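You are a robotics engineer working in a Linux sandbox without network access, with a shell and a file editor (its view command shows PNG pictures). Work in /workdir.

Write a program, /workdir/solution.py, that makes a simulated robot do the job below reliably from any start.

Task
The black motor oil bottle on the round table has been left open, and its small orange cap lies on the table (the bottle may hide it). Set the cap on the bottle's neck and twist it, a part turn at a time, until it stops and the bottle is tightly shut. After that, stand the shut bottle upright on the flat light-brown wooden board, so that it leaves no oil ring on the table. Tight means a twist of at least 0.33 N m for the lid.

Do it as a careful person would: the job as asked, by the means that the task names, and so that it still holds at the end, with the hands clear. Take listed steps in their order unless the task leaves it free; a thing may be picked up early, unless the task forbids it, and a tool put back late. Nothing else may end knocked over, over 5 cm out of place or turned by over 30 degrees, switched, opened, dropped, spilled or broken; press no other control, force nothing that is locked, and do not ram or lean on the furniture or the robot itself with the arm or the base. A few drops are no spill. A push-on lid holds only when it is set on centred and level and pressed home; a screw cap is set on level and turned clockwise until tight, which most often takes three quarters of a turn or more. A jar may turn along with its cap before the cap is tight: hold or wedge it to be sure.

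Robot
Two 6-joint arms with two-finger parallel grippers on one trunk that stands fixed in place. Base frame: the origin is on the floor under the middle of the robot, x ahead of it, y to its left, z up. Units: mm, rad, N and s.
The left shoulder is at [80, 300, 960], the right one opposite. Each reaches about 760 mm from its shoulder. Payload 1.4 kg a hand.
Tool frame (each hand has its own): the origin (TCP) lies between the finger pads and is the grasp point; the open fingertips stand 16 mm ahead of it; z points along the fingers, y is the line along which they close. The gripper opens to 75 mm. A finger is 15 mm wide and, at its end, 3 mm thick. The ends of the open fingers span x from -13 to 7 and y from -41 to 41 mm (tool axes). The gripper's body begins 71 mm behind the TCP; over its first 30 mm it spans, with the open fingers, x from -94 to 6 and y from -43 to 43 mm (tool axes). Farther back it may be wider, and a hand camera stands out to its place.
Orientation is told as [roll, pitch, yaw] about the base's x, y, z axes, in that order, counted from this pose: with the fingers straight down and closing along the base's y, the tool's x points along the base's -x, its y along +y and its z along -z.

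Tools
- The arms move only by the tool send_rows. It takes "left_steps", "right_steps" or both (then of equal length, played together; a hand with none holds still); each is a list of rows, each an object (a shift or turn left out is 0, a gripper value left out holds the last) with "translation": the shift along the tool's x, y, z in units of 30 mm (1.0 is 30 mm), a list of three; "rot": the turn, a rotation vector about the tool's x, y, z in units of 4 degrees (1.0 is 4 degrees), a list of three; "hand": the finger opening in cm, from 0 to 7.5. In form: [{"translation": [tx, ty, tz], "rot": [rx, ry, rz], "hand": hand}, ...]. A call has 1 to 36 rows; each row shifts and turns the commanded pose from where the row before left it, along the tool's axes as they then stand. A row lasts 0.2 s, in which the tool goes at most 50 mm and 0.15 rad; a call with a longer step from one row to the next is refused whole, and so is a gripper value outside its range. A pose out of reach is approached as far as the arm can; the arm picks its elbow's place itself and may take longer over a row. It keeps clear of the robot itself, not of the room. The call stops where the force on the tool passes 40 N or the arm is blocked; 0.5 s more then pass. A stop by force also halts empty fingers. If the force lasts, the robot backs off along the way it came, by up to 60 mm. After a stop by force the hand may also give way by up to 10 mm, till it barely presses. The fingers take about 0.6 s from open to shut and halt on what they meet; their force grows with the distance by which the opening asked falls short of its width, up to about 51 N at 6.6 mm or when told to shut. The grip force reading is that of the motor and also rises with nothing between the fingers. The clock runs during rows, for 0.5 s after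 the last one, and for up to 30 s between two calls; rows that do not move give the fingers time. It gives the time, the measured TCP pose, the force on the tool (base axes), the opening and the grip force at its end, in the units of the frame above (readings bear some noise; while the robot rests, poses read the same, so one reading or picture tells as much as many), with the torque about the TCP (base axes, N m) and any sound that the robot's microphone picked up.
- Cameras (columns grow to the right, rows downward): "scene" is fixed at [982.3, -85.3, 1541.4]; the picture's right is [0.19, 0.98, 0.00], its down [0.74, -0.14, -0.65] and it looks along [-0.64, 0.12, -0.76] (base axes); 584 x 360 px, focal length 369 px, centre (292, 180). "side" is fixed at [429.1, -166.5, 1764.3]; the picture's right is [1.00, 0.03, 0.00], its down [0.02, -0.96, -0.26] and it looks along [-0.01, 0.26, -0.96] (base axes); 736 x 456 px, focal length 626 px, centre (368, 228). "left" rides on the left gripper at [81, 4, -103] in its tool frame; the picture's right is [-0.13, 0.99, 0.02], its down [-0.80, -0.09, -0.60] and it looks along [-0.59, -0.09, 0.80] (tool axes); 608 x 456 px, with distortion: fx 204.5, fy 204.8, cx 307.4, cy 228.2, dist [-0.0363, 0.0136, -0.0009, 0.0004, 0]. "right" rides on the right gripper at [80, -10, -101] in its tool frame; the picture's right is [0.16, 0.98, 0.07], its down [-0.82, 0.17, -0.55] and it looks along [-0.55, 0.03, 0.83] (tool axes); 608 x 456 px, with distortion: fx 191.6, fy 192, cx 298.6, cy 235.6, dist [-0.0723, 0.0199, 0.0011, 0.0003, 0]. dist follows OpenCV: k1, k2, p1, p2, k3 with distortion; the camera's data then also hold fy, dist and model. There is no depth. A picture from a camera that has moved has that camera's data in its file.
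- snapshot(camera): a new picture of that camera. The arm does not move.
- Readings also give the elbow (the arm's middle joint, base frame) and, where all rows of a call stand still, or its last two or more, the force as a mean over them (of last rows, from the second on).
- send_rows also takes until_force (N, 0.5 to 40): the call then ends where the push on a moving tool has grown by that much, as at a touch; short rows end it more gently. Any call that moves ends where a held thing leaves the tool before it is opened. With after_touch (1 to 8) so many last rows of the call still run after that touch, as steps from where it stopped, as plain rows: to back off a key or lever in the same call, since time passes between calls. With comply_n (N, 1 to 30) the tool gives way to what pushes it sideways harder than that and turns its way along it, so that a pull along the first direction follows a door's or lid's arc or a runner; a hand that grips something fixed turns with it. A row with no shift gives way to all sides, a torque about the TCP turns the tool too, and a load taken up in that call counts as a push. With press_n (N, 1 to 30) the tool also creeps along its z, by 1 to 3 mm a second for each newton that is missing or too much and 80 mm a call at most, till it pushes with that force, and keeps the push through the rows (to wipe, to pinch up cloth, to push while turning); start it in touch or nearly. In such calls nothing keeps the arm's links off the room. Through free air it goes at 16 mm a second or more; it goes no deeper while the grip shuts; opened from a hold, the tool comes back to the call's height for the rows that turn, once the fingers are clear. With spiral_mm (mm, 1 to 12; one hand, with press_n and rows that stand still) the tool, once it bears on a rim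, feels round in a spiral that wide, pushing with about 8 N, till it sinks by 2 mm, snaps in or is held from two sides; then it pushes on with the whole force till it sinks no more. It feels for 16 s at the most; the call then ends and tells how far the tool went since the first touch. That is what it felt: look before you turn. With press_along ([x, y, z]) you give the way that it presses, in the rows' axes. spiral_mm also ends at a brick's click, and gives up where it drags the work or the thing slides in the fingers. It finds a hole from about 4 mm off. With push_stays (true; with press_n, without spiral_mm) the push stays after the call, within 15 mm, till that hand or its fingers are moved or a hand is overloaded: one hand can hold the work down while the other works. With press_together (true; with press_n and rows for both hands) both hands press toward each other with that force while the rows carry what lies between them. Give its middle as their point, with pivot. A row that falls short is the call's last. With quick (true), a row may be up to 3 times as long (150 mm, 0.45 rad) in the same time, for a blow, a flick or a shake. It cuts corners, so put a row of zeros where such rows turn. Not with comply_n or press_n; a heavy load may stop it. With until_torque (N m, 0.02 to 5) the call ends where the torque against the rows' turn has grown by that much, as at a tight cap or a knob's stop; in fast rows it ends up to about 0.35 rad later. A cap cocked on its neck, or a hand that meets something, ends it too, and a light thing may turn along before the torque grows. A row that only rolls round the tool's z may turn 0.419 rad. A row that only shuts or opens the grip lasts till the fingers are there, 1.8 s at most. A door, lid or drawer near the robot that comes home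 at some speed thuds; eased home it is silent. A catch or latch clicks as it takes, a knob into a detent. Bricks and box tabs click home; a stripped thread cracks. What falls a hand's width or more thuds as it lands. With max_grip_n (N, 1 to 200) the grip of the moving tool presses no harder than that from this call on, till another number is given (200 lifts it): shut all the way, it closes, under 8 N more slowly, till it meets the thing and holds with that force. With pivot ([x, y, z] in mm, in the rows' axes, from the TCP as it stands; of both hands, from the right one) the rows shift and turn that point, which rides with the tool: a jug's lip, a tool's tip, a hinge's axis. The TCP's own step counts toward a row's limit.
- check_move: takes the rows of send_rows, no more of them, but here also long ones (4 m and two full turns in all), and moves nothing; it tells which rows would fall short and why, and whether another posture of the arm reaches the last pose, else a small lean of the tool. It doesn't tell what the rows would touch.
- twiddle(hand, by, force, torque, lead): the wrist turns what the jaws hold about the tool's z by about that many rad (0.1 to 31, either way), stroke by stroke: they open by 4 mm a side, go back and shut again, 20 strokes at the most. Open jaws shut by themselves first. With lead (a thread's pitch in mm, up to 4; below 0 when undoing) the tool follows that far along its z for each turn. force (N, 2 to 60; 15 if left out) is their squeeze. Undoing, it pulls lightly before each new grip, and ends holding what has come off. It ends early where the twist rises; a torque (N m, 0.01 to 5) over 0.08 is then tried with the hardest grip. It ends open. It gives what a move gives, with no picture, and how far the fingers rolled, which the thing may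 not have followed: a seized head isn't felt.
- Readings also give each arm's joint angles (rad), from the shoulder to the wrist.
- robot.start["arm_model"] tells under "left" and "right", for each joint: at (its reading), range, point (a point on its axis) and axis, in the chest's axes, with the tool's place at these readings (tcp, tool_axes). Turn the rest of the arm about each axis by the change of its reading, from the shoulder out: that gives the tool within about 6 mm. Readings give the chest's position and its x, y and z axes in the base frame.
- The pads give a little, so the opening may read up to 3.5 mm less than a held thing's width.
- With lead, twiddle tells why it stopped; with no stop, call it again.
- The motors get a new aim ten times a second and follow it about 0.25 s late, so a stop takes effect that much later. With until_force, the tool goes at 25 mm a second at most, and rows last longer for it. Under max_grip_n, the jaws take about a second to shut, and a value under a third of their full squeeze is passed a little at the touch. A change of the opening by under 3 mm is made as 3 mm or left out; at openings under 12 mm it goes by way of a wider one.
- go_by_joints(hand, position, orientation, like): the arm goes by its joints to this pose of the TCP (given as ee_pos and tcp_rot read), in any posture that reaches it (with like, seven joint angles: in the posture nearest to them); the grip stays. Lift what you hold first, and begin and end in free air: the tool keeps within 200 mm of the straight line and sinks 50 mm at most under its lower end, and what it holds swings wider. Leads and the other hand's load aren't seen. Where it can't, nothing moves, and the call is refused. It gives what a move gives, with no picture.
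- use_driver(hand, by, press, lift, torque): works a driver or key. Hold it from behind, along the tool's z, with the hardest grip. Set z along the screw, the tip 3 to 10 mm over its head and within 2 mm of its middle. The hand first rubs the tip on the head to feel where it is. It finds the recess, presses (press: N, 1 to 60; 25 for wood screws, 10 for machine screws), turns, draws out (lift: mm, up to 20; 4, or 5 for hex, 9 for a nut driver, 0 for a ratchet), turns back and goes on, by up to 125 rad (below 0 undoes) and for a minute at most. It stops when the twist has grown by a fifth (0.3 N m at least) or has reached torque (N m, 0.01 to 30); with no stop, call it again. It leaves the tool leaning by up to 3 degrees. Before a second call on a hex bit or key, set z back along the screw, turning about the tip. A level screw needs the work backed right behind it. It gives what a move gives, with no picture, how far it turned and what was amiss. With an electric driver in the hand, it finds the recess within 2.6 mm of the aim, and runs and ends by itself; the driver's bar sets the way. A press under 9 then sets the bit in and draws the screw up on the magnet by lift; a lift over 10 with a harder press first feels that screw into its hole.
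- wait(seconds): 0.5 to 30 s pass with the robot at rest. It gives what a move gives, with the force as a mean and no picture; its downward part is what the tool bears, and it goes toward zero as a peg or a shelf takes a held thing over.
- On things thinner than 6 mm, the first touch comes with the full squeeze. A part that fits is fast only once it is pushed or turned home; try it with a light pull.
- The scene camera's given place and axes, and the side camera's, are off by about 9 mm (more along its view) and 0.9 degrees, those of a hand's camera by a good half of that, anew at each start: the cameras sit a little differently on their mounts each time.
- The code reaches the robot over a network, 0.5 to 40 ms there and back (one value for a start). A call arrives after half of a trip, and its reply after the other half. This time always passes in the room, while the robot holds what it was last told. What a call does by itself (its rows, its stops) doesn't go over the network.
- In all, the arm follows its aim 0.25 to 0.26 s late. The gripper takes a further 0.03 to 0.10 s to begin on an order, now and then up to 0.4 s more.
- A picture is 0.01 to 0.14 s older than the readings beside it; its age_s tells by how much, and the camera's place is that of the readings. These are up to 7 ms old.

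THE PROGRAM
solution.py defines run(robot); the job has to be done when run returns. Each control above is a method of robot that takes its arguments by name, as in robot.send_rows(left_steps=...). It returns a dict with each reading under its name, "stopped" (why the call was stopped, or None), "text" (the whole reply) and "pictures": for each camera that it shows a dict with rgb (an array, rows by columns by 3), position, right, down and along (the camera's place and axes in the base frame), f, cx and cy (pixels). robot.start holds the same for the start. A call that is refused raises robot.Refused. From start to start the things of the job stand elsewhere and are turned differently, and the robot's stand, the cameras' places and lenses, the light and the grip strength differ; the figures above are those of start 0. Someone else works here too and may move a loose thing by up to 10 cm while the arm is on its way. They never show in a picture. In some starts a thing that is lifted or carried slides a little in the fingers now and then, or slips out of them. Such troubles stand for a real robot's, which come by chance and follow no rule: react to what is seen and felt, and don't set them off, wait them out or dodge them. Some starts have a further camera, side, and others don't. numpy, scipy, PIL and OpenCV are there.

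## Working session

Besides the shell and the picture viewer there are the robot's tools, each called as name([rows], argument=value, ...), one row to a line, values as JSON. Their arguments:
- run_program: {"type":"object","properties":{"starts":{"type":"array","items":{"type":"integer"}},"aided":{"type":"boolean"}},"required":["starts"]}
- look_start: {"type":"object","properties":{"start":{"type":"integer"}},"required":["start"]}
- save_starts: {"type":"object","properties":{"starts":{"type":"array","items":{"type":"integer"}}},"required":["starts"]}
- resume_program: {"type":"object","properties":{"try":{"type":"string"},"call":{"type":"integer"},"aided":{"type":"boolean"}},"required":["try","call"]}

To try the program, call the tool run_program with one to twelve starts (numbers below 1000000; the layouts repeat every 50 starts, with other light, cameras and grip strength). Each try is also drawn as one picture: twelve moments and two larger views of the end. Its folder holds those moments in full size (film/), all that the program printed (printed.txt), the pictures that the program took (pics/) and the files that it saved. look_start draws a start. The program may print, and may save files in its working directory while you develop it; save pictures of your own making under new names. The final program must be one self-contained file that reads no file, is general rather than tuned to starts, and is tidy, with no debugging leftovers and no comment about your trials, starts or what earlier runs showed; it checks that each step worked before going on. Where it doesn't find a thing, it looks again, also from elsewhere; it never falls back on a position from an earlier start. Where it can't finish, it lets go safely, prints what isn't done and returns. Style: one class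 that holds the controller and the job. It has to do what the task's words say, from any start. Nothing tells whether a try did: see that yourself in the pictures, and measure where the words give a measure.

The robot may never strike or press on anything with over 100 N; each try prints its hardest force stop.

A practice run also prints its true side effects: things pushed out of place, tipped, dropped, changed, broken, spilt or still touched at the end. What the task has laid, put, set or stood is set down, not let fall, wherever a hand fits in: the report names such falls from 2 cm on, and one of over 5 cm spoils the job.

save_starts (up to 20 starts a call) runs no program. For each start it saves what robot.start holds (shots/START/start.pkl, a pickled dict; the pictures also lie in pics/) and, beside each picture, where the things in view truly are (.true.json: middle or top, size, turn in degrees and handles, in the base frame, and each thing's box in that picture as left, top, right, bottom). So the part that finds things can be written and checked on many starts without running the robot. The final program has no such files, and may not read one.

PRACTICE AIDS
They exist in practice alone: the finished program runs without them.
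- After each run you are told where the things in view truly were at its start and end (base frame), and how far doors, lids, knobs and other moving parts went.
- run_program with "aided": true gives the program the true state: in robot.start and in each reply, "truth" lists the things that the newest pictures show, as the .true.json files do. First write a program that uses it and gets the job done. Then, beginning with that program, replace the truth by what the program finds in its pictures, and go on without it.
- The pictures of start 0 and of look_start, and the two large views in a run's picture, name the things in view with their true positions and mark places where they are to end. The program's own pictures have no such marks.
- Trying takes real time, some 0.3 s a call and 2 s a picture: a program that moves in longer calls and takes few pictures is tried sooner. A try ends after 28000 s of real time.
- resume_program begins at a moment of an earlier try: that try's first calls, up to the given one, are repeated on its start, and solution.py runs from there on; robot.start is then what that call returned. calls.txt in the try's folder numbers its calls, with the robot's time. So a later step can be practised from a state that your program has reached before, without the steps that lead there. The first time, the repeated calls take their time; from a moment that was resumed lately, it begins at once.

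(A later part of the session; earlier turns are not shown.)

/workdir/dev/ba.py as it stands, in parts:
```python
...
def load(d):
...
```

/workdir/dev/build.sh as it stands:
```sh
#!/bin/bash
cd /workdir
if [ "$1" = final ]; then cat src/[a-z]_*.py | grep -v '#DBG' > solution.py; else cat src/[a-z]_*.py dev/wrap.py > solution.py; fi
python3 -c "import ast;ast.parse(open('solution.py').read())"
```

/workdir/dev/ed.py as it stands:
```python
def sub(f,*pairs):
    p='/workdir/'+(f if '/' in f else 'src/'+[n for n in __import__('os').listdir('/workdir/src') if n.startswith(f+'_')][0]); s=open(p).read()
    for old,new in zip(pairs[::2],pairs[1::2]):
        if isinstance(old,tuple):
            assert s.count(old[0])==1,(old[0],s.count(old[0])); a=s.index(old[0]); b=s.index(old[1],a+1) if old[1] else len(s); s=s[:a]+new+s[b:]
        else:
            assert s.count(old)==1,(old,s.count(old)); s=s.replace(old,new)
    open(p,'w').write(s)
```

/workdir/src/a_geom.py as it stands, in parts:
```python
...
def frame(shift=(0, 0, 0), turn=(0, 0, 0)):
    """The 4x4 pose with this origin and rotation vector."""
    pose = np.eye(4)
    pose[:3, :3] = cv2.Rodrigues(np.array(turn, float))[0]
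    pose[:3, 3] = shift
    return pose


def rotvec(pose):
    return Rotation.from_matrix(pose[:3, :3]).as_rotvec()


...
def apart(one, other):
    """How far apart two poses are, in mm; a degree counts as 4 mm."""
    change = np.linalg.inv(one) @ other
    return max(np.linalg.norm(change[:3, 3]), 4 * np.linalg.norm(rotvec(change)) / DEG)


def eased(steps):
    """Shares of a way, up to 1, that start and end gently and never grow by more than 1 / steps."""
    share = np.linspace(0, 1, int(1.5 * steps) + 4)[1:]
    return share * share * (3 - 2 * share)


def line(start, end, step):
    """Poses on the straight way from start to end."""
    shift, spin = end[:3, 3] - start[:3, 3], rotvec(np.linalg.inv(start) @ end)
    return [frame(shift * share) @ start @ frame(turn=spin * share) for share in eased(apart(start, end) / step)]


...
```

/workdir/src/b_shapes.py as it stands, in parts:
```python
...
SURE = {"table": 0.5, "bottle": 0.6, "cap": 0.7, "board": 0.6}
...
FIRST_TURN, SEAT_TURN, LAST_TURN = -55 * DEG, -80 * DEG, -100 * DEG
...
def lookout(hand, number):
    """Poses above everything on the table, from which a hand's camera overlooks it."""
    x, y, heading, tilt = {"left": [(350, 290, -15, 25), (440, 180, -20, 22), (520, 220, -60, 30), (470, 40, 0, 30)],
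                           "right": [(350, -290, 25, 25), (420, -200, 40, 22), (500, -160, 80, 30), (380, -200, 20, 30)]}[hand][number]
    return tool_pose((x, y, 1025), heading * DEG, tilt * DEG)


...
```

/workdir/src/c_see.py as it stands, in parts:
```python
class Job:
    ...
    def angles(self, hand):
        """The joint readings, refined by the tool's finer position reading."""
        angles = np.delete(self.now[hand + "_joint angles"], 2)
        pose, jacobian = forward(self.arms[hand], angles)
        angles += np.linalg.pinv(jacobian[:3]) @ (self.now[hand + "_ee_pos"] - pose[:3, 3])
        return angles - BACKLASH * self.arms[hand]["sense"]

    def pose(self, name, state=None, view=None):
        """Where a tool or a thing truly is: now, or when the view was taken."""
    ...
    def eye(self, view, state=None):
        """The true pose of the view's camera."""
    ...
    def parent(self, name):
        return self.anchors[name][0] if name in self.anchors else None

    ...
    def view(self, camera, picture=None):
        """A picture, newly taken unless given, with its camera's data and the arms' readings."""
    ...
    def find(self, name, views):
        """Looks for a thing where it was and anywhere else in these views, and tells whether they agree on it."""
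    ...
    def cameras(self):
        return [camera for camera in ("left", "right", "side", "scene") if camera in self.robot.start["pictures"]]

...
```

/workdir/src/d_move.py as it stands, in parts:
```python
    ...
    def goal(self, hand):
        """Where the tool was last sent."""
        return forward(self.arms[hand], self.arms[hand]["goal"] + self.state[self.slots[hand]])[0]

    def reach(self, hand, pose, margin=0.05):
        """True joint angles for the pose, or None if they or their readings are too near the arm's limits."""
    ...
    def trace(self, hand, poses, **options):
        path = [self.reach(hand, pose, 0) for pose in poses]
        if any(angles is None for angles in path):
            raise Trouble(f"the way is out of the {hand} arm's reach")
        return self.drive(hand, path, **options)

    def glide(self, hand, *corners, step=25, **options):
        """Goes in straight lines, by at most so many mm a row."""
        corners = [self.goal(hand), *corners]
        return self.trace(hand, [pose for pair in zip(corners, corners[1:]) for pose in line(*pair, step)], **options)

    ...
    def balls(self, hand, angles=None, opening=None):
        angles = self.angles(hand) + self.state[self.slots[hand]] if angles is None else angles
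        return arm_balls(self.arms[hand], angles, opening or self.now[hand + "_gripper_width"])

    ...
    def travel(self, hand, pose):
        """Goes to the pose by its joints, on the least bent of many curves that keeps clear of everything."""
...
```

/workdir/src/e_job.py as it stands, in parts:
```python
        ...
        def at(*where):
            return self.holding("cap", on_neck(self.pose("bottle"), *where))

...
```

run_program(starts=[18,37,0,4], aided=true)

```text
start 18: the program ran to its end; ended at 299 s after 151 calls; force stops 0; side effects: none; picture: runs/021_start18/film.png
truly, at the start (base frame, mm): motor oil bottle middle [462.0, 120.0, 844.0], turned -163.0 degrees; teak step middle [575.0, -7.0, 745.0], turned 52.0 degrees; rag bundle middle [624.0, 401.0, 816.0]; lid middle [576.0, 166.0, 743.0], turned -60.0 degrees; trash bag roll middle [660.0, 309.0, 811.0], turned -78.0 degrees; rag box middle [645.0, 357.0, 798.0], turned -78.0 degrees; red caulk gun rod middle [706.0, 132.0, 762.0], slid to -0.0 (shut 0.0, open 160.0)
truly, at the end (base frame, mm): motor oil bottle middle [577.0, -2.0, 869.0], turned -125.0 degrees; teak step middle [575.0, -7.0, 745.0], turned 52.0 degrees; lid middle [577.0, -2.0, 973.0], turned 24.0 degrees; trash bag roll middle [660.0, 309.0, 811.0], turned -78.0 degrees; rag bundle middle [624.0, 401.0, 816.0]; rag box middle [645.0, 357.0, 798.0], turned -78.0 degrees; red caulk gun rod middle [705.0, 127.0, 762.0], slid to 0.1 (shut 0.0, open 160.0); red caulk gun trigger middle [763.0, 24.0, 762.0], turned to -0.0 degrees (shut 0.0, open 24.0)
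truly, parts that move: red caulk gun rod slides from 0 (shut) to 160 (open) mm: -0 at the start, -0 to 0.1 on the way, 0.1 at the end; red caulk gun trigger turns from 0 (shut) to 24 (open) degrees: -0 at the start, -0 to -0 on the way, -0 at the end

start 37: the program ran to its end; ended at 56 s after 26 calls; force stops 0; side effects: table oil is still touched; picture: runs/021_start37/film.png
truly, at the start (base frame, mm): motor oil bottle middle [443.0, 10.0, 839.0], turned 21.0 degrees; teak step middle [533.0, -95.0, 740.0], turned 44.0 degrees; rag bundle middle [636.0, 304.0, 811.0]; rag box middle [649.0, 257.0, 789.0], turned -86.0 degrees; trash bag roll middle [657.0, 210.0, 802.0], turned -86.0 degrees; lid middle [546.0, 78.0, 739.0], turned -42.0 degrees; service leaflet middle [736.0, -225.0, 728.0], its own corners [[662.0, -128.0, 728.0], [619.0, -261.0, 728.0], [809.0, -323.0, 728.0], [852.0, -190.0, 728.0]], 100% lying open; chuck key middle [703.0, -121.0, 736.0], turned 154.0 degrees; red caulk gun trigger middle [722.0, -85.0, 758.0], turned to -0.0 degrees (shut 0.0, open 24.0); red caulk gun rod middle [681.0, 26.0, 758.0], slid to -0.0 (shut 0.0, open 160.0)
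truly, at the end (base frame, mm): motor oil bottle middle [484.0, 249.0, 886.0], turned 21.0 degrees; teak step middle [533.0, -95.0, 740.0], turned 44.0 degrees; rag bundle middle [636.0, 304.0, 811.0]; trash bag roll middle [657.0, 210.0, 802.0], turned -86.0 degrees; rag box middle [649.0, 257.0, 789.0], turned -86.0 degrees; lid middle [546.0, 78.0, 739.0], turned -42.0 degrees; red caulk gun rod middle [681.0, 26.0, 758.0], slid to -0.0 (shut 0.0, open 160.0); red caulk gun trigger middle [722.0, -85.0, 758.0], turned to -0.0 degrees (shut 0.0, open 24.0)
truly, parts that move: red caulk gun trigger turns from 0 (shut) to 24 (open) degrees: -0 at the start, -0 to -0 on the way, -0 at the end; red caulk gun rod slides from 0 (shut) to 160 (open) mm: -0 at the start, -0 to -0 on the way, -0 at the end

start 0: the program ran to its end; ended at 295 s after 141 calls; force stops 0; side effects: none; picture: runs/021_start0/film.png
truly, at the start (base frame, mm): motor oil bottle middle [493.0, -6.0, 840.0], turned -46.0 degrees; teak step middle [593.0, -83.0, 741.0], turned 47.0 degrees; rag bundle middle [673.0, 320.0, 812.0]; rag box middle [691.0, 274.0, 795.0], turned -83.0 degrees; lid middle [588.0, 87.0, 740.0], turned -95.0 degrees; trash bag roll middle [702.0, 224.0, 809.0], turned -83.0 degrees; chuck key middle [765.0, -101.0, 737.0], turned 157.0 degrees; service leaflet middle [802.0, -203.0, 729.0], its own corners [[724.0, -110.0, 729.0], [688.0, -245.0, 729.0], [881.0, -297.0, 729.0], [917.0, -162.0, 729.0]], 100% lying open; red caulk gun rod middle [735.0, 45.0, 759.0], slid to -0.0 (shut 0.0, open 160.0)
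truly, at the end (base frame, mm): motor oil bottle middle [589.0, -83.0, 865.0], turned 47.0 degrees; teak step middle [593.0, -83.0, 741.0], turned 47.0 degrees; lid middle [589.0, -83.0, 969.0], turned -12.0 degrees; trash bag roll middle [702.0, 224.0, 809.0], turned -83.0 degrees; rag bundle middle [673.0, 320.0, 812.0]; rag box middle [691.0, 274.0, 795.0], turned -83.0 degrees; red caulk gun rod middle [734.0, 43.0, 759.0], slid to 0.0 (shut 0.0, open 160.0)
truly, parts that move: red caulk gun rod slides from 0 (shut) to 160 (open) mm: -0 at the start, -0 to -0 on the way, 0 at the end; red caulk gun trigger turns from 0 (shut) to 24 (open) degrees: -0 at the start, -0 to -0 on the way, -0 at the end

start 4: the program ran to its end; ended at 334 s after 149 calls; force stops 0; side effects: none; picture: runs/021_start4/film.png
truly, at the start (base frame, mm): motor oil bottle middle [409.0, 108.0, 831.0], turned -12.0 degrees; teak step middle [533.0, -28.0, 732.0], turned 51.0 degrees; rag bundle middle [588.0, 382.0, 802.0]; trash bag roll middle [617.0, 293.0, 789.0], turned -79.0 degrees; rag box middle [604.0, 336.0, 777.0], turned -79.0 degrees; lid middle [520.0, 135.0, 730.0], turned -93.0 degrees; red caulk gun rod middle [665.0, 110.0, 749.0], slid to -0.0 (shut 0.0, open 160.0); service leaflet middle [751.0, -132.0, 719.0], its own corners [[666.0, -45.0, 720.0], [639.0, -182.0, 720.0], [836.0, -220.0, 719.0], [862.0, -82.0, 719.0]], 100% lying open; chuck key middle [706.0, -33.0, 727.0], turned 161.0 degrees
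truly, at the end (base frame, mm): motor oil bottle middle [541.0, -19.0, 856.0], turned 53.0 degrees; teak step middle [533.0, -28.0, 732.0], turned 51.0 degrees; lid middle [541.0, -19.0, 960.0], turned -5.0 degrees; trash bag roll middle [617.0, 293.0, 789.0], turned -79.0 degrees; rag bundle middle [588.0, 382.0, 802.0]; rag box middle [604.0, 336.0, 777.0], turned -79.0 degrees; red caulk gun rod middle [664.0, 105.0, 749.0], slid to 0.5 (shut 0.0, open 160.0); red caulk gun trigger middle [722.0, 2.0, 749.0], turned to -0.0 degrees (shut 0.0, open 24.0); chuck key middle [706.0, -33.0, 727.0], turned 161.0 degrees; red caulk gun middle [803.0, -5.0, 749.0], turned -25.0 degrees
truly, parts that move: red caulk gun rod slides from 0 (shut) to 160 (open) mm: -0 at the start, -0 to 0.5 on the way, 0.5 at the end; red caulk gun trigger turns from 0 (shut) to 24 (open) degrees: -0 at the start, -0 to -0 on the way, -0 at the end
```

```bash
cd /workdir; cat > dev/sum.sh <<'E'
#!/bin/bash
for d in /workdir/runs/$1_*; do f=$d/out.txt; echo "== $(basename $d) strokes $(grep -c 'grip l 54' $f) stops $(grep -c 'torque grew' $f) seat $(sed -n '/seat_cap/,/twist_cap/p' $f | grep -c drive) $(grep -o 'W=[0-9.]*' $f | tail -1)"; grep -E '^Look|^Not|^The|CRASH|Error|!' $f | grep -v 'torque grew' | cut -c1-170; grep ^END $f | sed 's/\[ */[/g; s/  */ /g'; done
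E
chmod +x dev/sum.sh; dev/sum.sh 021
```

```text
== 021_start0 strokes 9 stops 2 seat 14 W=5.4
Looking again, as the way is out of the left arm's reach.
The bottle is tightly shut and stands on the board.
END 294.9 bottle@[589 -83 865]y47t0 e[15 -3 2]-2 cap@[589 -83 969]y-12t0 e[15 -3 2] board@[593 -83 741]y47t0 e[15 -6 -1]-1 cpu 26
== 021_start18 strokes 11 stops 2 seat 12 W=5.8
Looking again, as the cap is no longer in sight.
Looking again, as the cap is no longer in sight.
The bottle is tightly shut and stands on the board.
END 299.3 bottle@[577 -2 869]y-125t0 e[10 2 0]+1 cap@[577 -2 973]y24t0 e[10 2 1] board@[575 -7 745]y52t0 e[11 0 -1]-0 cpu 38
== 021_start37 strokes 0 stops 0 seat 0 W=5.4
   !18 right hand out of reach, approached as far as the arm can: row 26 (row 26: the arm would meet the other arm; short by 7.0 mm and 0.0 rad)
Looking again, as the right arm stopped: out of reach.
   !22 left hand out of reach, approached as far as the arm can: row 1 (row 1: the arm would meet the other arm; short by 7.0 mm and 0.017 rad)
Looking again, as the left arm stopped: out of reach.
   !26 left hand out of reach, approached as far as the arm can: row 1 (row 1: the arm would meet the other arm; short by 7.0 mm and 0.017 rad)
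Looking again, as the left arm stopped: out of reach.
Not done
END 55.5 bottle@[484 249 886]y21t1 e[3 -3 6]-1 cap@[546 78 739]y-42t0 e[1 -2 0] board@[533 -95 740]y44t0 e[-1 -2 0]-1 cpu 10
== 021_start4 strokes 9 stops 2 seat 16 W=6.0
   !16 stopped in row 13 (right hand): the held thing left the tool; the commanded pose is now the measured one
Looking again, as the right arm stopped: stopped in row 13 (right hand): the held thing left the tool; the commanded pose is now the measured one.
The bottle is tightly shut and stands on the board.
END 333.5 bottle@[541 -19 856]y53t0 e[1 10 2]+1 cap@[541 -19 960]y-5t0 e[1 10 3] board@[533 -28 732]y51t0 e[2 8 0]+1 cpu 33
```

```bash
cd /workdir; f(){ sed 's/\[ */[/g; s/  */ /g' | cut -c1-150; }; grep -B9 -m1 ^Look runs/021_start37/out.txt | f; grep find runs/021_start37/out.txt | f; echo; grep -B3 ^Look runs/021_start0/out.txt | f; echo;  grep -B3 ^Look runs/021_start18/out.txt | f; grep 'find cap' runs/021_start18/out.txt | f; echo; grep -B5 -A22 ^Look runs/021_start4/out.txt | f; cd dev; python3 replay.py 021_start18 5 6 7 8 23 
```

```text
 12 drive r [393 -11 892] d[-1.2 0.1 -1.6] 
 13 follow ri bottle 0.91 bottle@[443 10 839]y21t0 e[1 -2 0]-0 
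 14 drive r [439 6 858] d[-1.1 0.2 0.1] 
 15 grip r 0 -> 61.9 g=51.5
 15 choose_spot 1 [490 270 728] 20
#15 t=35 carry_bottle [490 270 728]
 16 drive r [438 6 899] d[-0. -1.1 -3.7] bottle@[442 10 874]y22t1 e[2 -3 3]-1 W=5.0
 17 drive r [438 6 899] d[0.2 -0.5 -1.6] bottle@[442 10 876]y22t1 e[3 -2 3]-1 W=5.4
 !18 right hand out of reach, approached as far as the arm can: row 26 (row 26: the arm would meet the other arm; short by 7.0 mm and 0.0 rad)
Looking again, as the right arm stopped: out of reach.
 8 find bottle True [0.9, 0.85, 0.97, 0.64] bottle@[443 10 839]y21t0 e[0 -1 0]-0
 8 find board True [0.71, 0.95, 0.97, 0.57] board@[533 -95 740]y44t0 e[-1 -2 0]-1
 8 find cap True [0.89, 0.92, 0.93, 0.82] cap@[546 78 739]y-42t0 e[1 -2 0]

 115 drive l [495 -17 956] d[-0.3 0.5 1.5] Mz=0.11,0.04 mouth[-0. -0. -18.]ax[0. -0.] cap@[477 -20 944]y-30t0 e[18 -1 3]
 116 follow le bottle 0.83 bottle@[477 -20 840]y30t0 e[18 -2 2]-1 
 116 follow le cap 0.93 cap@[477 -20 944]y-30t0 e[18 0 3] mouth[-0. 0.1 -18.1]ax[0. -0.2]
Looking again, as the way is out of the left arm's reach.

 22 drive l [554 176 829] d[2.1 0.7 3.7] 
 23 follow le cap 0.66 cap@[576 166 743]y-60t0 e[11 2 1] 
 26 find cap False [0.68, 0.9] cap@[576 166 743]y-60t0 e[11 2 1]
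Looking again, as the cap is no longer in sight.
--
 36 drive l [554 176 829] d[-0.5 -0.6 1.1] 
 37 follow le cap 0.69 cap@[576 166 743]y-60t0 e[11 3 1] 
 40 find cap False [0.69, 0.92] cap@[576 166 743]y-60t0 e[11 3 1]
Looking again, as the cap is no longer in sight.
 8 find cap True [0.87, 0.75, 0.08] cap@[576 166 743]y-60t0 e[11 1 1]
 26 find cap False [0.68, 0.9] cap@[576 166 743]y-60t0 e[11 2 1]
 34 find cap True [0.9, 0.8, 0.91] cap@[576 166 743]y-60t0 e[11 1 1]
 40 find cap False [0.69, 0.92] cap@[576 166 743]y-60t0 e[11 3 1]
 48 find cap True [0.8, 0.79, 0.92] cap@[576 166 743]y-60t0 e[11 1 1]
 54 find cap True [0.7, 0.88] cap@[576 166 743]y-60t0 e[10 3 1]

 14 drive r [403 114 847] d[-1.1 0. 0. ] 
 15 grip r 0 -> 61.8 g=58.1
 15 choose_spot 1 [590 -130 716] 40
#15 t=34 carry_bottle [590 -130 716]
 !16 stopped in row 13 (right hand): the held thing left the tool; the commanded pose is now the measured one
Looking again, as the right arm stopped: stopped in row 13 (right hand): the held thing left the tool; the commanded pose is now the measured one.
#16 t=38 free_hands
 18 grip l 75 -> 74.9 g=0.0
 19 drive l [351 293 1027] d[0.4 -0.3 -1. ] 
 19 drive l [351 293 1027] d[0.4 -0.3 -1. ] 
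 20 grip r 75 -> 74.6 g=0.1
 21 drive r [407 109 915] d[0.6 3.6 0.1] 
 22 drive r [336 127 959] d[-0.4 2.1 0.6] 
#22 t=48 survey
 23 drive l [440 180 1025] d[0.8 0. -2.7] 
 24 drive r [420 -200 1025] d[2.8 2. -7.8] 
 28 find bottle True [0.73, 0.85, 0.92, 0.54] bottle@[405 104 831]y-14t0 e[0 5 -3]+1
 28 find board True [0.85, 0.98, 0.99, 0.61] board@[533 -28 732]y51t0 e[3 5 -3]+1
 28 find cap True [0.86, 0.96, 0.95, 0.13] cap@[520 135 730]y-93t0 e[1 7 -2]
#28 t=59 take_bottle
 29 drive l [350 290 1025] d[1.4 -0.5 -1.1] 
 30 drive r [330 126 897] d[0.1 4. 1.4] 
 31 follow ri bottle 0.90 bottle@[405 104 831]y-14t0 e[-1 6 -2]+1 
 32 drive r [351 122 883] d[-1.6 3.2 -1. ] 
 33 follow ri bottle 0.86 bottle@[405 104 831]y-14t0 e[0 6 -1]+1 
 34 drive r [399 111 848] d[-0.7 5.4 0.7] 
 35 grip r 0 -> 62.4 g=57.7
 35 choose_spot 1 [590 -130 718] 40
```

View /workdir/dev/m.png

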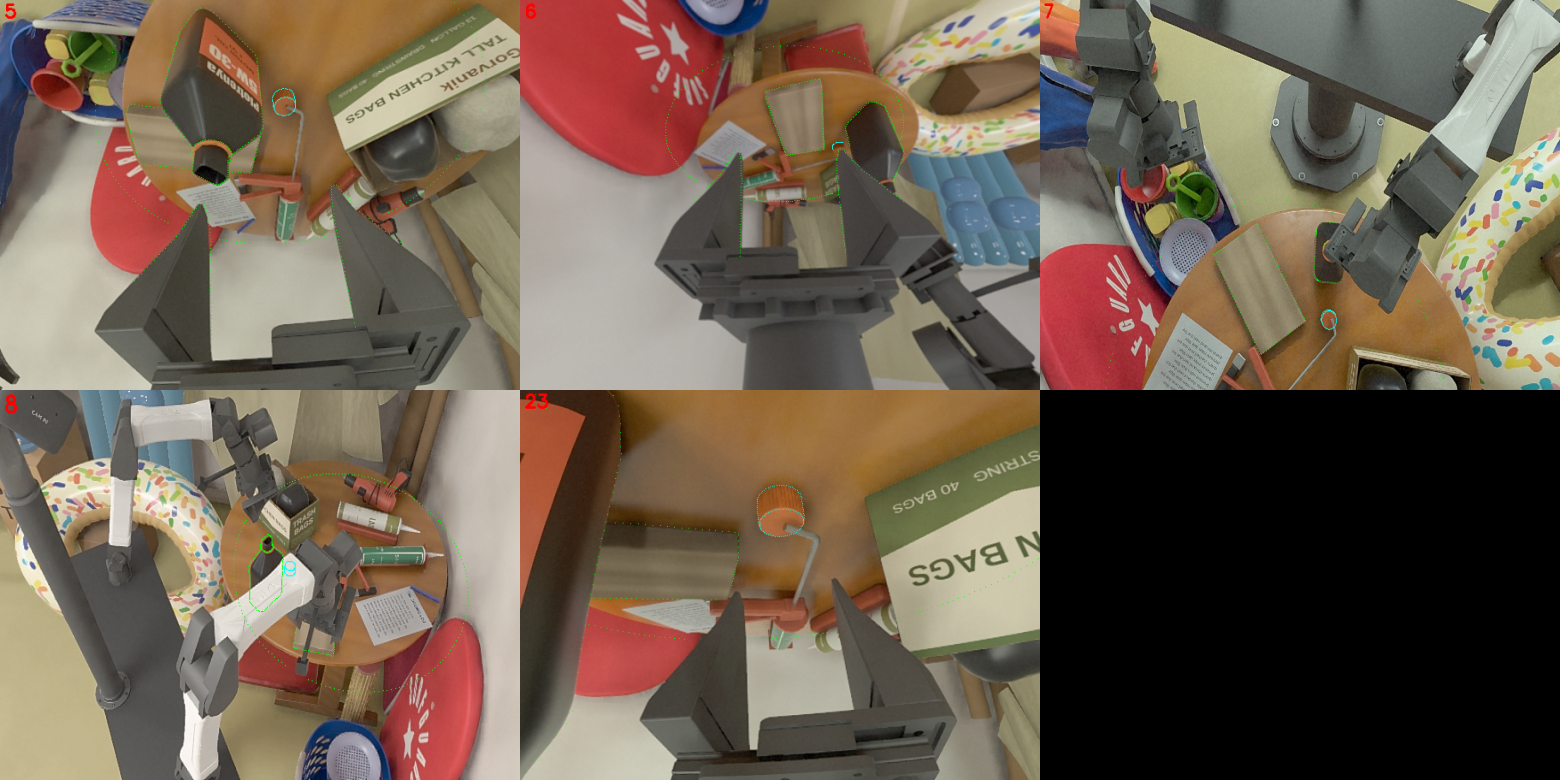

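```bash
cd /workdir; python3 -c "
import pickle;l=pickle.load(open('runs/021_start4/log.pkl','rb'))
print(l[16][2]['text'][:900]); print([k for k in l[16][2]])
for i in (15,16,17,20): print(l[i][2]['right_ee_pos'],l[i][2]['right_tcp_rot'],l[i][2]['right_gripper_width'],l[i][2]['right_grasp_force'],[ (t['centre'],t['tilt']) for t in l[i][2]['truth'] if 'bottle' in t['name']])
"; grep -l check_move runs/*/calls.txt | head; grep -h -m2 -i 'reach' runs/00[3-9]*/printed.txt | head -5 | cut -c1-400
```

```text
t: 38.3
left_ee_pos: [357.9, 282.2, 1034.0]
left_tcp_rot: [-0.021, -0.501, -0.298]
left_ft_force: [0.4, -0.4, 0.2]
left_moment: [0.04, 0.01, 0.01]
left_gripper_width: 74.9
left_grasp_force: 0.2
left_joint angles: [0.009, -0.162, 0.0, 1.789, 1.037, 1.414, -0.257]
left_elbow: [38.0, 300.0, 1221.0]
right_ee_pos: [406.2, 106.1, 923.7]
right_tcp_rot: [0.351, -1.464, -0.618]
right_ft_force: [0.3, 1.8, 1.9]
right_moment: [-0.01, 0.01, -0.06]
right_gripper_width: 22.1
right_grasp_force: 57.9
right_joint angles: [1.168, 0.775, 0.0, 1.536, -0.11, 2.972, 0.661]
right_elbow: [139.8, -111.9, 1149.0]
right joints allow a turn about the tool's z of: [1.396, -2.793]
chest position: [-0.1, -0.0, 960.2]
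chest axes: [[1.0, 0.0, 0.0], [0.0, 1.0, 0.0], [0.0, 0.0, 1.0]]
stopped in row 13 (right hand): the held thing left the tool; the commanded pose is now the measured one
['stopped', 'text', 't', 'left_ee_pos', 'left_tcp_rot', 'left_ft_force', 'left_moment', 'left_gripper_width', 'left_grasp_force', 'left_joint angles', 'left_elbow', 'right_ee_pos', 'right_tcp_rot', 'right_ft_force', 'right_moment', 'right_gripper_width', 'right_grasp_force', 'right_joint angles', 'right_elbow', "right joints allow a turn about the tool's z of", 'chest position', 'chest axes', 'stopped in row 13 (right hand)', 'truth', 'pictures']
[403.3, 110.7, 856.8] [0.054, -1.407, -0.264] 61.8 58.1 [([409.0, 108.0, 831.0], 0)]
[406.2, 106.1, 923.7] [0.351, -1.464, -0.618] 22.1 57.9 [([405.0, 104.0, 831.0], 0)]
[406.2, 106.1, 923.7] [0.351, -1.464, -0.619] 22.1 57.8 [([405.0, 104.0, 831.0], 0)]
[407.2, 108.6, 924.9] [0.499, -1.459, -0.761] 74.6 0.1 [([405.0, 104.0, 831.0], 0)]
runs/003_start0/calls.txt
check every row is in reach ['stopped', 'text', 'every row is in reach', 'truth', 'pictures']
check every row is in reach 
back t=40.4 left [441.9   9.8 965.4] e=[-1.1  0.9  7. ] [-0.74 -1.06 -7.08] F=[-4.0, 3.9, -1.7] M=[-0.05, 0.02, -0.07] w=54.9 g=0.1  left hand out of reach, approached as far as the arm can: row 20 (row 20: the arm would meet the other arm; short by 0.0 mm and 0.087 rad)
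back t=54.5 left [438.6  10.9 958.7] e=[-4.4  2.   0.3] [ 0.15  0.36 -6.28] F=[-5.6, 7.8, -3.0] M=[-0.07, 0.02, -0.09] w=54.6 g=0.0  left hand out of reach, approached as far as the arm can: row 20 (row 20: the arm would meet the other arm; short by 0.0 mm and 0.087 rad)
```

```bash
cd /workdir/dev; python3 - <<'E'
from ed import sub
sub('e',('        views, names = [], [name for name in','            if not names:'),'''        views, names = [], [name for name in ("bottle", "table", "board", "cap") if self.parent(name) in (None, "top", "floor")]
        for number in range(4):
            for hand in self.arms:
                if self.parent("bottle") != hand:
                    self.travel(hand, lookout(hand, number))
            views = [self.view(camera) for camera in self.cameras() if number == 0 or camera in self.arms] + views
            if number:
                names = [name for name in names if not self.find(name, views)]
''','for up in (0, 55)','for up in (0, 35)','at(SEAT_TURN, 55)','at(SEAT_TURN, 35)',
'''        self.now = self.robot.wait(seconds=1.5)
''','''        self.now = self.robot.wait(seconds=1.5)
        for hand in self.arms:
            self.settle(hand)
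''')
sub('d','''                arm.update(sense=np.zeros(6), load=0.0)
                arm["aim"] = arm["goal"] = self.angles(hand)
''','''                self.halted(hand)
''','''        arm = self.arms[hand]
        for first in''','''        for first in''','''    def drive(''','''    def halted(self, hand):
        arm = self.arms[hand]
        arm.update(sense=np.zeros(6), load=0.0)
        arm["aim"] = arm["goal"] = self.angles(hand)

    def settle(self, hand):
        """Sends the arm to where it is read, so that after a stop the next rows count from a known pose."""
        self.halted(hand)
        with contextlib.suppress(self.robot.Refused):
            self.now = self.robot.go_by_joints(hand=hand, position=self.now[hand + "_ee_pos"],
                                               orientation=self.now[hand + "_tcp_rot"], like=self.now[hand + "_joint angles"])

    def drive(''','''        self.glide(hand, *(self.goal(hand) @ stop for stop in self.arms[hand].pop("way out", [])), step=10)
''','''        poses = lines([self.goal(hand) @ stop for stop in (np.eye(4), *self.arms[hand].pop("way out", []))], 10)
        self.trace(hand, itertools.takewhile(lambda pose: self.reach(hand, pose, 0) is not None, poses), load=0)
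''','''        corners = [self.goal(hand), *corners]
        return self.trace(hand, [pose for pair in zip(corners, corners[1:]) for pose in line(*pair, step)], **options)
''','''        self.trace(hand, lines([self.goal(hand), *corners], step), **options)
''')
sub('e','''                self.glide(hand, self.goal(hand), load=0)
''','')
sub('a','import itertools','import contextlib\nimport itertools',('def line(','def arm_model'),'''def lines(corners, step):
    """Poses, at most a step apart, on the straight ways from each corner to the next."""
    return [frame((end - start)[:3, 3] * share) @ start @ frame(turn=rotvec(np.linalg.inv(start) @ end) * share)
            for start, end in zip(corners, corners[1:]) for share in eased(apart(start, end) / step)]


''')
sub('b','[(350, 290, -15, 25),','[(330, 380, -25, 28),')
sub('c','''                    hands={hand''','''                    forearms=np.vstack([self.balls(hand)[-7:] for hand in self.arms]),
                    hands={hand''','''        eye, shown = self.eye(view)[:3, 3], np.ones(len(points), bool)
''','''        eye = self.eye(view)[:3, 3]
        shown = ~behind(view["forearms"], eye, points)
''','''0.1 if name == "cap" else 8)) < SURE[name]:''','''0.1 if name == "cap" else 8)) < 0.58:''')
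sub('b','def off(','''def behind(balls, eye, points):
    """Which points one of the balls hides from eye."""
    rays, middles = points - eye, balls[:, :3] - eye
    along = np.clip(rays @ middles.T / np.sum(rays ** 2, axis=1, keepdims=True), 0, 1)
    return np.any(np.linalg.norm(along[..., None] * rays[:, None] - middles, axis=2) < balls[:, 3], axis=1)


def off(''')
E
./build.sh
```

```text
(no output)
```

run_program(starts=[37,4,12,19,14,21,32,34], aided=true)

```text
start 37: the program ran to its end; ended at 289 s after 136 calls; force stops 0; side effects: none; picture: runs/022_start37/film.png
truly, at the start (base frame, mm): motor oil bottle middle [443.0, 10.0, 839.0], turned 21.0 degrees; teak step middle [533.0, -95.0, 740.0], turned 44.0 degrees; rag bundle middle [636.0, 304.0, 811.0]; rag box middle [649.0, 257.0, 789.0], turned -86.0 degrees; trash bag roll middle [657.0, 210.0, 802.0], turned -86.0 degrees; lid middle [546.0, 78.0, 739.0], turned -42.0 degrees; service leaflet middle [736.0, -225.0, 728.0], its own corners [[662.0, -128.0, 728.0], [619.0, -261.0, 728.0], [809.0, -323.0, 728.0], [852.0, -190.0, 728.0]], 100% lying open; chuck key middle [703.0, -121.0, 736.0], turned 154.0 degrees; red caulk gun trigger middle [722.0, -85.0, 758.0], turned to -0.0 degrees (shut 0.0, open 24.0); red caulk gun rod middle [681.0, 26.0, 758.0], slid to -0.0 (shut 0.0, open 160.0)
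truly, at the end (base frame, mm): motor oil bottle middle [535.0, -87.0, 864.0], turned 42.0 degrees; teak step middle [533.0, -95.0, 740.0], turned 44.0 degrees; lid middle [535.0, -87.0, 968.0], turned 41.0 degrees; trash bag roll middle [657.0, 210.0, 802.0], turned -86.0 degrees; rag bundle middle [636.0, 304.0, 811.0]; rag box middle [649.0, 257.0, 789.0], turned -86.0 degrees; red caulk gun rod middle [680.0, 24.0, 758.0], slid to 0.1 (shut 0.0, open 160.0); chuck key middle [703.0, -121.0, 736.0], turned 154.0 degrees; red caulk gun trigger middle [722.0, -86.0, 758.0], turned to -0.0 degrees (shut 0.0, open 24.0); service leaflet middle [736.0, -225.0, 728.0], its own corners [[662.0, -128.0, 728.0], [619.0, -261.0, 728.0], [809.0, -323.0, 728.0], [852.0, -190.0, 728.0]], 100% lying open
truly, parts that move: red caulk gun trigger turns from 0 (shut) to 24 (open) degrees: -0 at the start, -0 to -0 on the way, -0 at the end; red caulk gun rod slides from 0 (shut) to 160 (open) mm: -0 at the start, -0 to 0.1 on the way, 0.1 at the end

start 4: the program ran to its end; ended at 324 s after 146 calls; force stops 0; side effects: none; picture: runs/022_start4/film.png
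truly, at the start (base frame, mm): motor oil bottle middle [409.0, 108.0, 831.0], turned -12.0 degrees; teak step middle [533.0, -28.0, 732.0], turned 51.0 degrees; rag bundle middle [588.0, 382.0, 802.0]; trash bag roll middle [617.0, 293.0, 789.0], turned -79.0 degrees; rag box middle [604.0, 336.0, 777.0], turned -79.0 degrees; lid middle [520.0, 135.0, 730.0], turned -93.0 degrees; red caulk gun rod middle [665.0, 110.0, 749.0], slid to -0.0 (shut 0.0, open 160.0); service leaflet middle [751.0, -132.0, 719.0], its own corners [[666.0, -45.0, 720.0], [639.0, -182.0, 720.0], [836.0, -220.0, 719.0], [862.0, -82.0, 719.0]], 100% lying open; chuck key middle [706.0, -33.0, 727.0], turned 161.0 degrees
truly, at the end (base frame, mm): motor oil bottle middle [534.0, -19.0, 856.0], turned 55.0 degrees; teak step middle [533.0, -28.0, 732.0], turned 51.0 degrees; lid middle [534.0, -19.0, 960.0], turned -7.0 degrees; trash bag roll middle [617.0, 293.0, 789.0], turned -79.0 degrees; rag bundle middle [588.0, 382.0, 802.0]; rag box middle [604.0, 336.0, 777.0], turned -79.0 degrees; red caulk gun rod middle [663.0, 105.0, 749.0], slid to 0.3 (shut 0.0, open 160.0); red caulk gun trigger middle [721.0, 2.0, 749.0], turned to -0.0 degrees (shut 0.0, open 24.0); chuck key middle [706.0, -33.0, 727.0], turned 161.0 degrees; red caulk gun middle [802.0, -6.0, 749.0], turned -25.0 degrees; service leaflet middle [751.0, -132.0, 719.0], its own corners [[666.0, -45.0, 720.0], [639.0, -182.0, 720.0], [836.0, -220.0, 719.0], [862.0, -82.0, 719.0]], 100% lying open
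truly, parts that move: red caulk gun rod slides from 0 (shut) to 160 (open) mm: -0 at the start, -0 to 0.3 on the way, 0.3 at the end; red caulk gun trigger turns from 0 (shut) to 24 (open) degrees: -0 at the start, -0 to -0 on the way, -0 at the end

start 12: the program ran to its end; ended at 360 s after 162 calls; force stops 0; side effects: table oil is still touched; picture: runs/022_start12/film.png
truly, at the start (base frame, mm): motor oil bottle middle [552.0, 146.0, 846.0], turned -34.0 degrees; teak step middle [580.0, -77.0, 747.0], turned -55.0 degrees; lid middle [628.0, 82.0, 746.0], turned -4.0 degrees; rag bundle middle [736.0, 308.0, 818.0]; rag box middle [746.0, 260.0, 795.0], turned -88.0 degrees; trash bag roll middle [752.0, 214.0, 807.0], turned -88.0 degrees
truly, at the end (base frame, mm): motor oil bottle middle [555.0, 198.0, 847.0], turned 48.0 degrees; teak step middle [580.0, -77.0, 747.0], turned -55.0 degrees; lid middle [558.0, 200.0, 951.0], turned 84.0 degrees; trash bag roll middle [752.0, 214.0, 807.0], turned -88.0 degrees; rag box middle [746.0, 260.0, 795.0], turned -88.0 degrees; rag bundle middle [736.0, 308.0, 818.0]; red caulk gun rod middle [767.0, 27.0, 765.0], slid to 0.1 (shut 0.0, open 160.0); red caulk gun trigger middle [805.0, -84.0, 765.0], turned to -0.0 degrees (shut 0.0, open 24.0); chuck key middle [787.0, -120.0, 743.0], turned 152.0 degrees; red caulk gun middle [884.0, -107.0, 765.0], turned -35.0 degrees; caulk tube middle [984.0, 15.0, 789.0], turned 34.0 degrees
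truly, parts that move: red caulk gun rod slides from 0 (shut) to 160 (open) mm: -0 at the start, -0 to 0.1 on the way, 0.1 at the end; red caulk gun trigger turns from 0 (shut) to 24 (open) degrees: -0 at the start, -0 to -0 on the way, -0 at the end

start 19: the program ran to its end; ended at 327 s after 148 calls; force stops 0; side effects: table oil is still touched; picture: runs/022_start19/film.png
truly, at the start (base frame, mm): motor oil bottle middle [481.0, 28.0, 833.0], turned 26.0 degrees; teak step middle [558.0, -112.0, 734.0], turned 119.0 degrees; rag bundle middle [748.0, 254.0, 804.0]; lid middle [620.0, 42.0, 732.0], turned -29.0 degrees; rag box middle [753.0, 206.0, 779.0], turned -92.0 degrees; trash bag roll middle [756.0, 161.0, 791.0], turned -92.0 degrees; chuck key middle [768.0, -176.0, 729.0], turned 148.0 degrees; service leaflet middle [790.0, -283.0, 722.0], its own corners [[726.0, -178.0, 722.0], [670.0, -306.0, 722.0], [853.0, -387.0, 722.0], [909.0, -259.0, 721.0]], 100% lying open; red caulk gun trigger middle [789.0, -140.0, 751.0], turned to -0.0 degrees (shut 0.0, open 24.0)
truly, at the end (base frame, mm): motor oil bottle middle [548.0, 175.0, 833.0], turned 29.0 degrees; teak step middle [558.0, -112.0, 734.0], turned 119.0 degrees; lid middle [548.0, 175.0, 937.0], turned 41.0 degrees; trash bag roll middle [756.0, 161.0, 791.0], turned -92.0 degrees; rag bundle middle [748.0, 254.0, 804.0]; rag box middle [753.0, 206.0, 779.0], turned -92.0 degrees; red caulk gun rod middle [760.0, -26.0, 751.0], slid to -0.0 (shut 0.0, open 160.0); red caulk gun trigger middle [789.0, -140.0, 751.0], turned to -0.0 degrees (shut 0.0, open 24.0); red caulk gun middle [866.0, -168.0, 751.0], turned -40.0 degrees; chuck key middle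 [768.0, -176.0, 729.0], turned 148.0 degrees; caulk tube middle [962.0, -40.0, 771.0], turned 44.0 degrees
truly, parts that move: red caulk gun trigger turns from 0 (shut) to 24 (open) degrees: -0 at the start, -0 to -0 on the way, -0 at the end; red caulk gun rod slides from 0 (shut) to 160 (open) mm: -0 at the start, -0 to -0 on the way, -0 at the end

start 14: the program ran to its end; ended at 302 s after 137 calls; force stops 0; side effects: none; picture: runs/022_start14/film.png
truly, at the start (base frame, mm): motor oil bottle middle [525.0, 54.0, 843.0], turned 24.0 degrees; teak step middle [633.0, -111.0, 744.0], turned 42.0 degrees; rag bundle middle [750.0, 284.0, 815.0]; lid middle [641.0, 65.0, 742.0], turned -10.0 degrees; rag box middle [762.0, 237.0, 796.0], turned -88.0 degrees; trash bag roll middle [768.0, 187.0, 809.0], turned -88.0 degrees
truly, at the end (base frame, mm): motor oil bottle middle [633.0, -114.0, 868.0], turned 43.0 degrees; teak step middle [633.0, -111.0, 744.0], turned 42.0 degrees; lid middle [633.0, -114.0, 972.0], turned 69.0 degrees; rag bundle middle [750.0, 284.0, 815.0]; trash bag roll middle [768.0, 187.0, 809.0], turned -88.0 degrees; rag box middle [762.0, 237.0, 796.0], turned -88.0 degrees
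truly, parts that move: red caulk gun rod slides from 0 (shut) to 160 (open) mm: -0 at the start, -0 to -0 on the way, -0 at the end; red caulk gun trigger turns from 0 (shut) to 24 (open) degrees: -0 at the start, -0 to -0 on the way, -0 at the end

start 21: the program ran to its end; ended at 150 s after 69 calls; force stops 0; side effects: table oil is still touched; table oil/cap is still touched; picture: runs/022_start21/film.png
truly, at the start (base frame, mm): motor oil bottle middle [484.0, 27.0, 839.0], turned 29.0 degrees; teak step middle [596.0, -105.0, 740.0], turned 41.0 degrees; rag bundle middle [718.0, 288.0, 811.0]; lid middle [611.0, 62.0, 739.0], turned -35.0 degrees; rag box middle [730.0, 240.0, 793.0], turned -89.0 degrees; trash bag roll middle [736.0, 191.0, 806.0], turned -89.0 degrees; chuck key middle [765.0, -140.0, 736.0], turned 151.0 degrees; service leaflet middle [792.0, -246.0, 728.0], its own corners [[723.0, -145.0, 728.0], [673.0, -275.0, 728.0], [860.0, -347.0, 728.0], [910.0, -216.0, 728.0]], 100% lying open
truly, at the end (base frame, mm): motor oil bottle middle [489.0, -26.0, 839.0], turned 41.0 degrees; teak step middle [596.0, -105.0, 740.0], turned 41.0 degrees; lid middle [436.0, 181.0, 1012.0], turned -32.0 degrees; red caulk gun rod middle [749.0, 6.0, 758.0], slid to 0.1 (shut 0.0, open 160.0); chuck key middle [765.0, -140.0, 736.0], turned 151.0 degrees; red caulk gun trigger middle [786.0, -106.0, 758.0], turned to -0.0 degrees (shut 0.0, open 24.0); trash bag roll middle [736.0, 191.0, 806.0], turned -89.0 degrees; rag bundle middle [718.0, 288.0, 811.0]; red caulk gun middle [864.0, -130.0, 758.0], turned -36.0 degrees; rag box middle [730.0, 240.0, 793.0], turned -89.0 degrees; service leaflet middle [792.0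, -246.0, 728.0], its own corners [[723.0, -145.0, 728.0], [673.0, -275.0, 728.0], [860.0, -347.0, 728.0], [910.0, -216.0, 728.0]], 100% lying open
truly, parts that move: red caulk gun rod slides from 0 (shut) to 160 (open) mm: -0 at the start, -0 to 0.1 on the way, 0.1 at the end; red caulk gun trigger turns from 0 (shut) to 24 (open) degrees: -0 at the start, -0 to -0 on the way, -0 at the end

start 32: the program ran to its end; ended at 174 s after 78 calls; force stops 0; side effects: table oil is still touched; table oil/cap is still touched; picture: runs/022_start32/film.png
truly, at the start (base frame, mm): motor oil bottle middle [553.0, 36.0, 839.0], turned 166.0 degrees; teak step middle [622.0, -109.0, 740.0], turned 41.0 degrees; rag bundle middle [748.0, 284.0, 811.0]; lid middle [651.0, 72.0, 739.0], turned -52.0 degrees; rag box middle [757.0, 236.0, 789.0], turned -89.0 degrees; trash bag roll middle [763.0, 189.0, 802.0], turned -89.0 degrees; chuck key middle [791.0, -145.0, 736.0], turned 151.0 degrees
truly, at the end (base frame, mm): motor oil bottle middle [499.0, -3.0, 839.0], turned -130.0 degrees; teak step middle [622.0, -109.0, 740.0], turned 41.0 degrees; lid middle [432.0, 180.0, 1011.0], turned -51.0 degrees; red caulk gun rod middle [777.0, 3.0, 758.0], slid to -0.0 (shut 0.0, open 160.0); trash bag roll middle [763.0, 189.0, 802.0], turned -89.0 degrees; red caulk gun trigger middle [811.0, -110.0, 758.0], turned to -0.0 degrees (shut 0.0, open 24.0); chuck key middle [791.0, -145.0, 736.0], turned 151.0 degrees; rag box middle [757.0, 236.0, 789.0], turned -89.0 degrees; rag bundle middle [748.0, 284.0, 811.0]; red caulk gun middle [889.0, -134.0, 758.0], turned -37.0 degrees; service leaflet middle [818.0, -251.0, 728.0], its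 own corners [[749.0, -149.0, 728.0], [699.0, -280.0, 728.0], [886.0, -352.0, 728.0], [936.0, -221.0, 728.0]], 100% lying open
truly, parts that move: red caulk gun rod slides from 0 (shut) to 160 (open) mm: -0 at the start, -0 to -0 on the way, -0 at the end; red caulk gun trigger turns from 0 (shut) to 24 (open) degrees: -0 at the start, -0 to -0 on the way, -0 at the end

start 34: the program ran to its end; ended at 321 s after 142 calls; force stops 0; side effects: none; picture: runs/022_start34/film.png
truly, at the start (base frame, mm): motor oil bottle middle [485.0, 96.0, 848.0], turned 150.0 degrees; teak step middle [615.0, -62.0, 749.0], turned 47.0 degrees; lid middle [607.0, 121.0, 748.0], turned -5.0 degrees; rag bundle middle [700.0, 341.0, 820.0]; rag box middle [716.0, 294.0, 801.0], turned -83.0 degrees; trash bag roll middle [726.0, 246.0, 814.0], turned -83.0 degrees; red caulk gun rod middle [758.0, 65.0, 767.0], slid to -0.0 (shut 0.0, open 160.0)
truly, at the end (base frame, mm): motor oil bottle middle [618.0, -60.0, 873.0], turned -130.0 degrees; teak step middle [615.0, -62.0, 749.0], turned 47.0 degrees; lid middle [618.0, -60.0, 977.0], turned 78.0 degrees; trash bag roll middle [726.0, 246.0, 814.0], turned -83.0 degrees; rag bundle middle [700.0, 341.0, 820.0]; rag box middle [716.0, 294.0, 801.0], turned -83.0 degrees; red caulk gun rod middle [758.0, 65.0, 767.0], slid to -0.0 (shut 0.0, open 160.0)
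truly, parts that move: red caulk gun rod slides from 0 (shut) to 160 (open) mm: -0 at the start, -0 to -0 on the way, -0 at the end; red caulk gun trigger turns from 0 (shut) to 24 (open) degrees: -0 at the start, -0 to -0 on the way, -0 at the end
```

```bash
cd /workdir; dev/sum.sh 022
```

```text
== 022_start12 strokes 9 stops 2 seat 14 W=5.8
   !132 right hand out of reach, approached as far as the arm can: row 9 (row 9: the arm would meet the other arm; short by 10.0 mm and 0.017 rad)
Looking again, as the right arm stopped: out of reach.
   !146 right hand out of reach, approached as far as the arm can: row 6 (row 6: the arm would meet the other arm; short by 6.0 mm and 0.017 rad)
Looking again, as the right arm stopped: out of reach.
   !161 right hand out of reach, approached as far as the arm can: row 6 (row 6: the arm would meet the other arm; short by 7.0 mm and 0.017 rad)
Looking again, as the right arm stopped: out of reach.
Not done
END 359.5 bottle@[555 198 847]y48t2 e[9 2 3]-3 cap@[558 200 951]y84t2 e[8 3 2] board@[580 -77 747]y-55t0 e[14 -3 2]+1 cpu 37
== 022_start14 strokes 9 stops 2 seat 13 W=6.3
The bottle is tightly shut and stands on the board.
END 301.6 bottle@[633 -114 868]y43t0 e[8 -5 -1]-1 cap@[633 -114 972]y69t0 e[8 -5 -1] board@[633 -111 744]y42t0 e[9 -5 -2]-0 cpu 32
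== 022_start19 strokes 9 stops 2 seat 12 W=5.5
   !128 right hand out of reach, approached as far as the arm can: row 4 (row 4: the arm would meet the other arm; short by 6.0 mm and 0.017 rad)
Looking again, as the right arm stopped: out of reach.
   !137 left hand out of reach, approached as far as the arm can: row 18 (row 18: the arm would meet the other arm; short by 6.0 mm and 0.0 rad)
Looking again, as the left arm stopped: out of reach.
   !147 left hand out of reach, approached as far as the arm can: row 18 (row 18: the arm would meet the other arm; short by 6.0 mm and 0.0 rad)
Looking again, as the left arm stopped: out of reach.
Not done
END 327.0 bottle@[548 175 833]y29t0 e[-1 -3 -3]-7 cap@[548 175 937]y41t0 e[0 -1 -3] board@[558 -112 734]y119t0 e[-1 0 -3]+1 cpu 29
== 022_start21 strokes 1 stops 0 seat 16 W=5.4
Looking again, as the way is out of the left arm's reach.
Looking again, as a place is out of the left arm's reach.
Looking again, as a place is out of the left arm's reach.
Not done
END 150.4 bottle@[489 -26 839]y41t0 e[6 -4 -5]-5 cap@[436 181 1012]y-32t11 e[4 0 2] board@[596 -105 740]y41t0 e[4 -7 1]-0 cpu 29
== 022_start32 strokes 1 stops 0 seat 24 W=5.9
Looking again, as the way is out of the left arm's reach.
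Looking again, as a place is out of the left arm's reach.
Looking again, as a place is out of the left arm's reach.
Not done
END 173.5 bottle@[499 -3 839]y-130t0 e[8 1 -2]+1 cap@[432 180 1011]y-51t8 e[3 1 0] board@[622 -109 740]y41t0 e[10 0 0]+0 cpu 29
== 022_start34 strokes 9 stops 2 seat 14 W=5.5
The bottle is tightly shut and stands on the board.
END 321.2 bottle@[618 -60 873]y-130t0 e[-1 9 4]+0 cap@[618 -60 977]y78t0 e[-1 9 4] board@[615 -62 749]y47t0 e[1 7 2]+0 cpu 34
== 022_start37 strokes 9 stops 2 seat 14 W=5.8
The bottle is tightly shut and stands on the board.
END 289.2 bottle@[535 -87 864]y42t0 e[0 -6 0]-0 cap@[535 -87 968]y41t0 e[0 -6 1] board@[533 -95 740]y44t0 e[0 -6 -2]-0 cpu 33
== 022_start4 strokes 9 stops 2 seat 14 W=5.5
   !130 right hand out of reach, approached as far as the arm can: row 1 (row 1: the arm can't take that pose from this posture; short by 0.0 mm and 0.052 rad)
Looking again, as the right arm stopped: out of reach.
The bottle is tightly shut and stands on the board.
END 323.9 bottle@[534 -19 856]y55t0 e[-8 13 5]-1 cap@[534 -19 960]y-7t0 e[-8 13 6] board@[533 -28 732]y51t0 e[-8 13 4]+1 cpu 37
```

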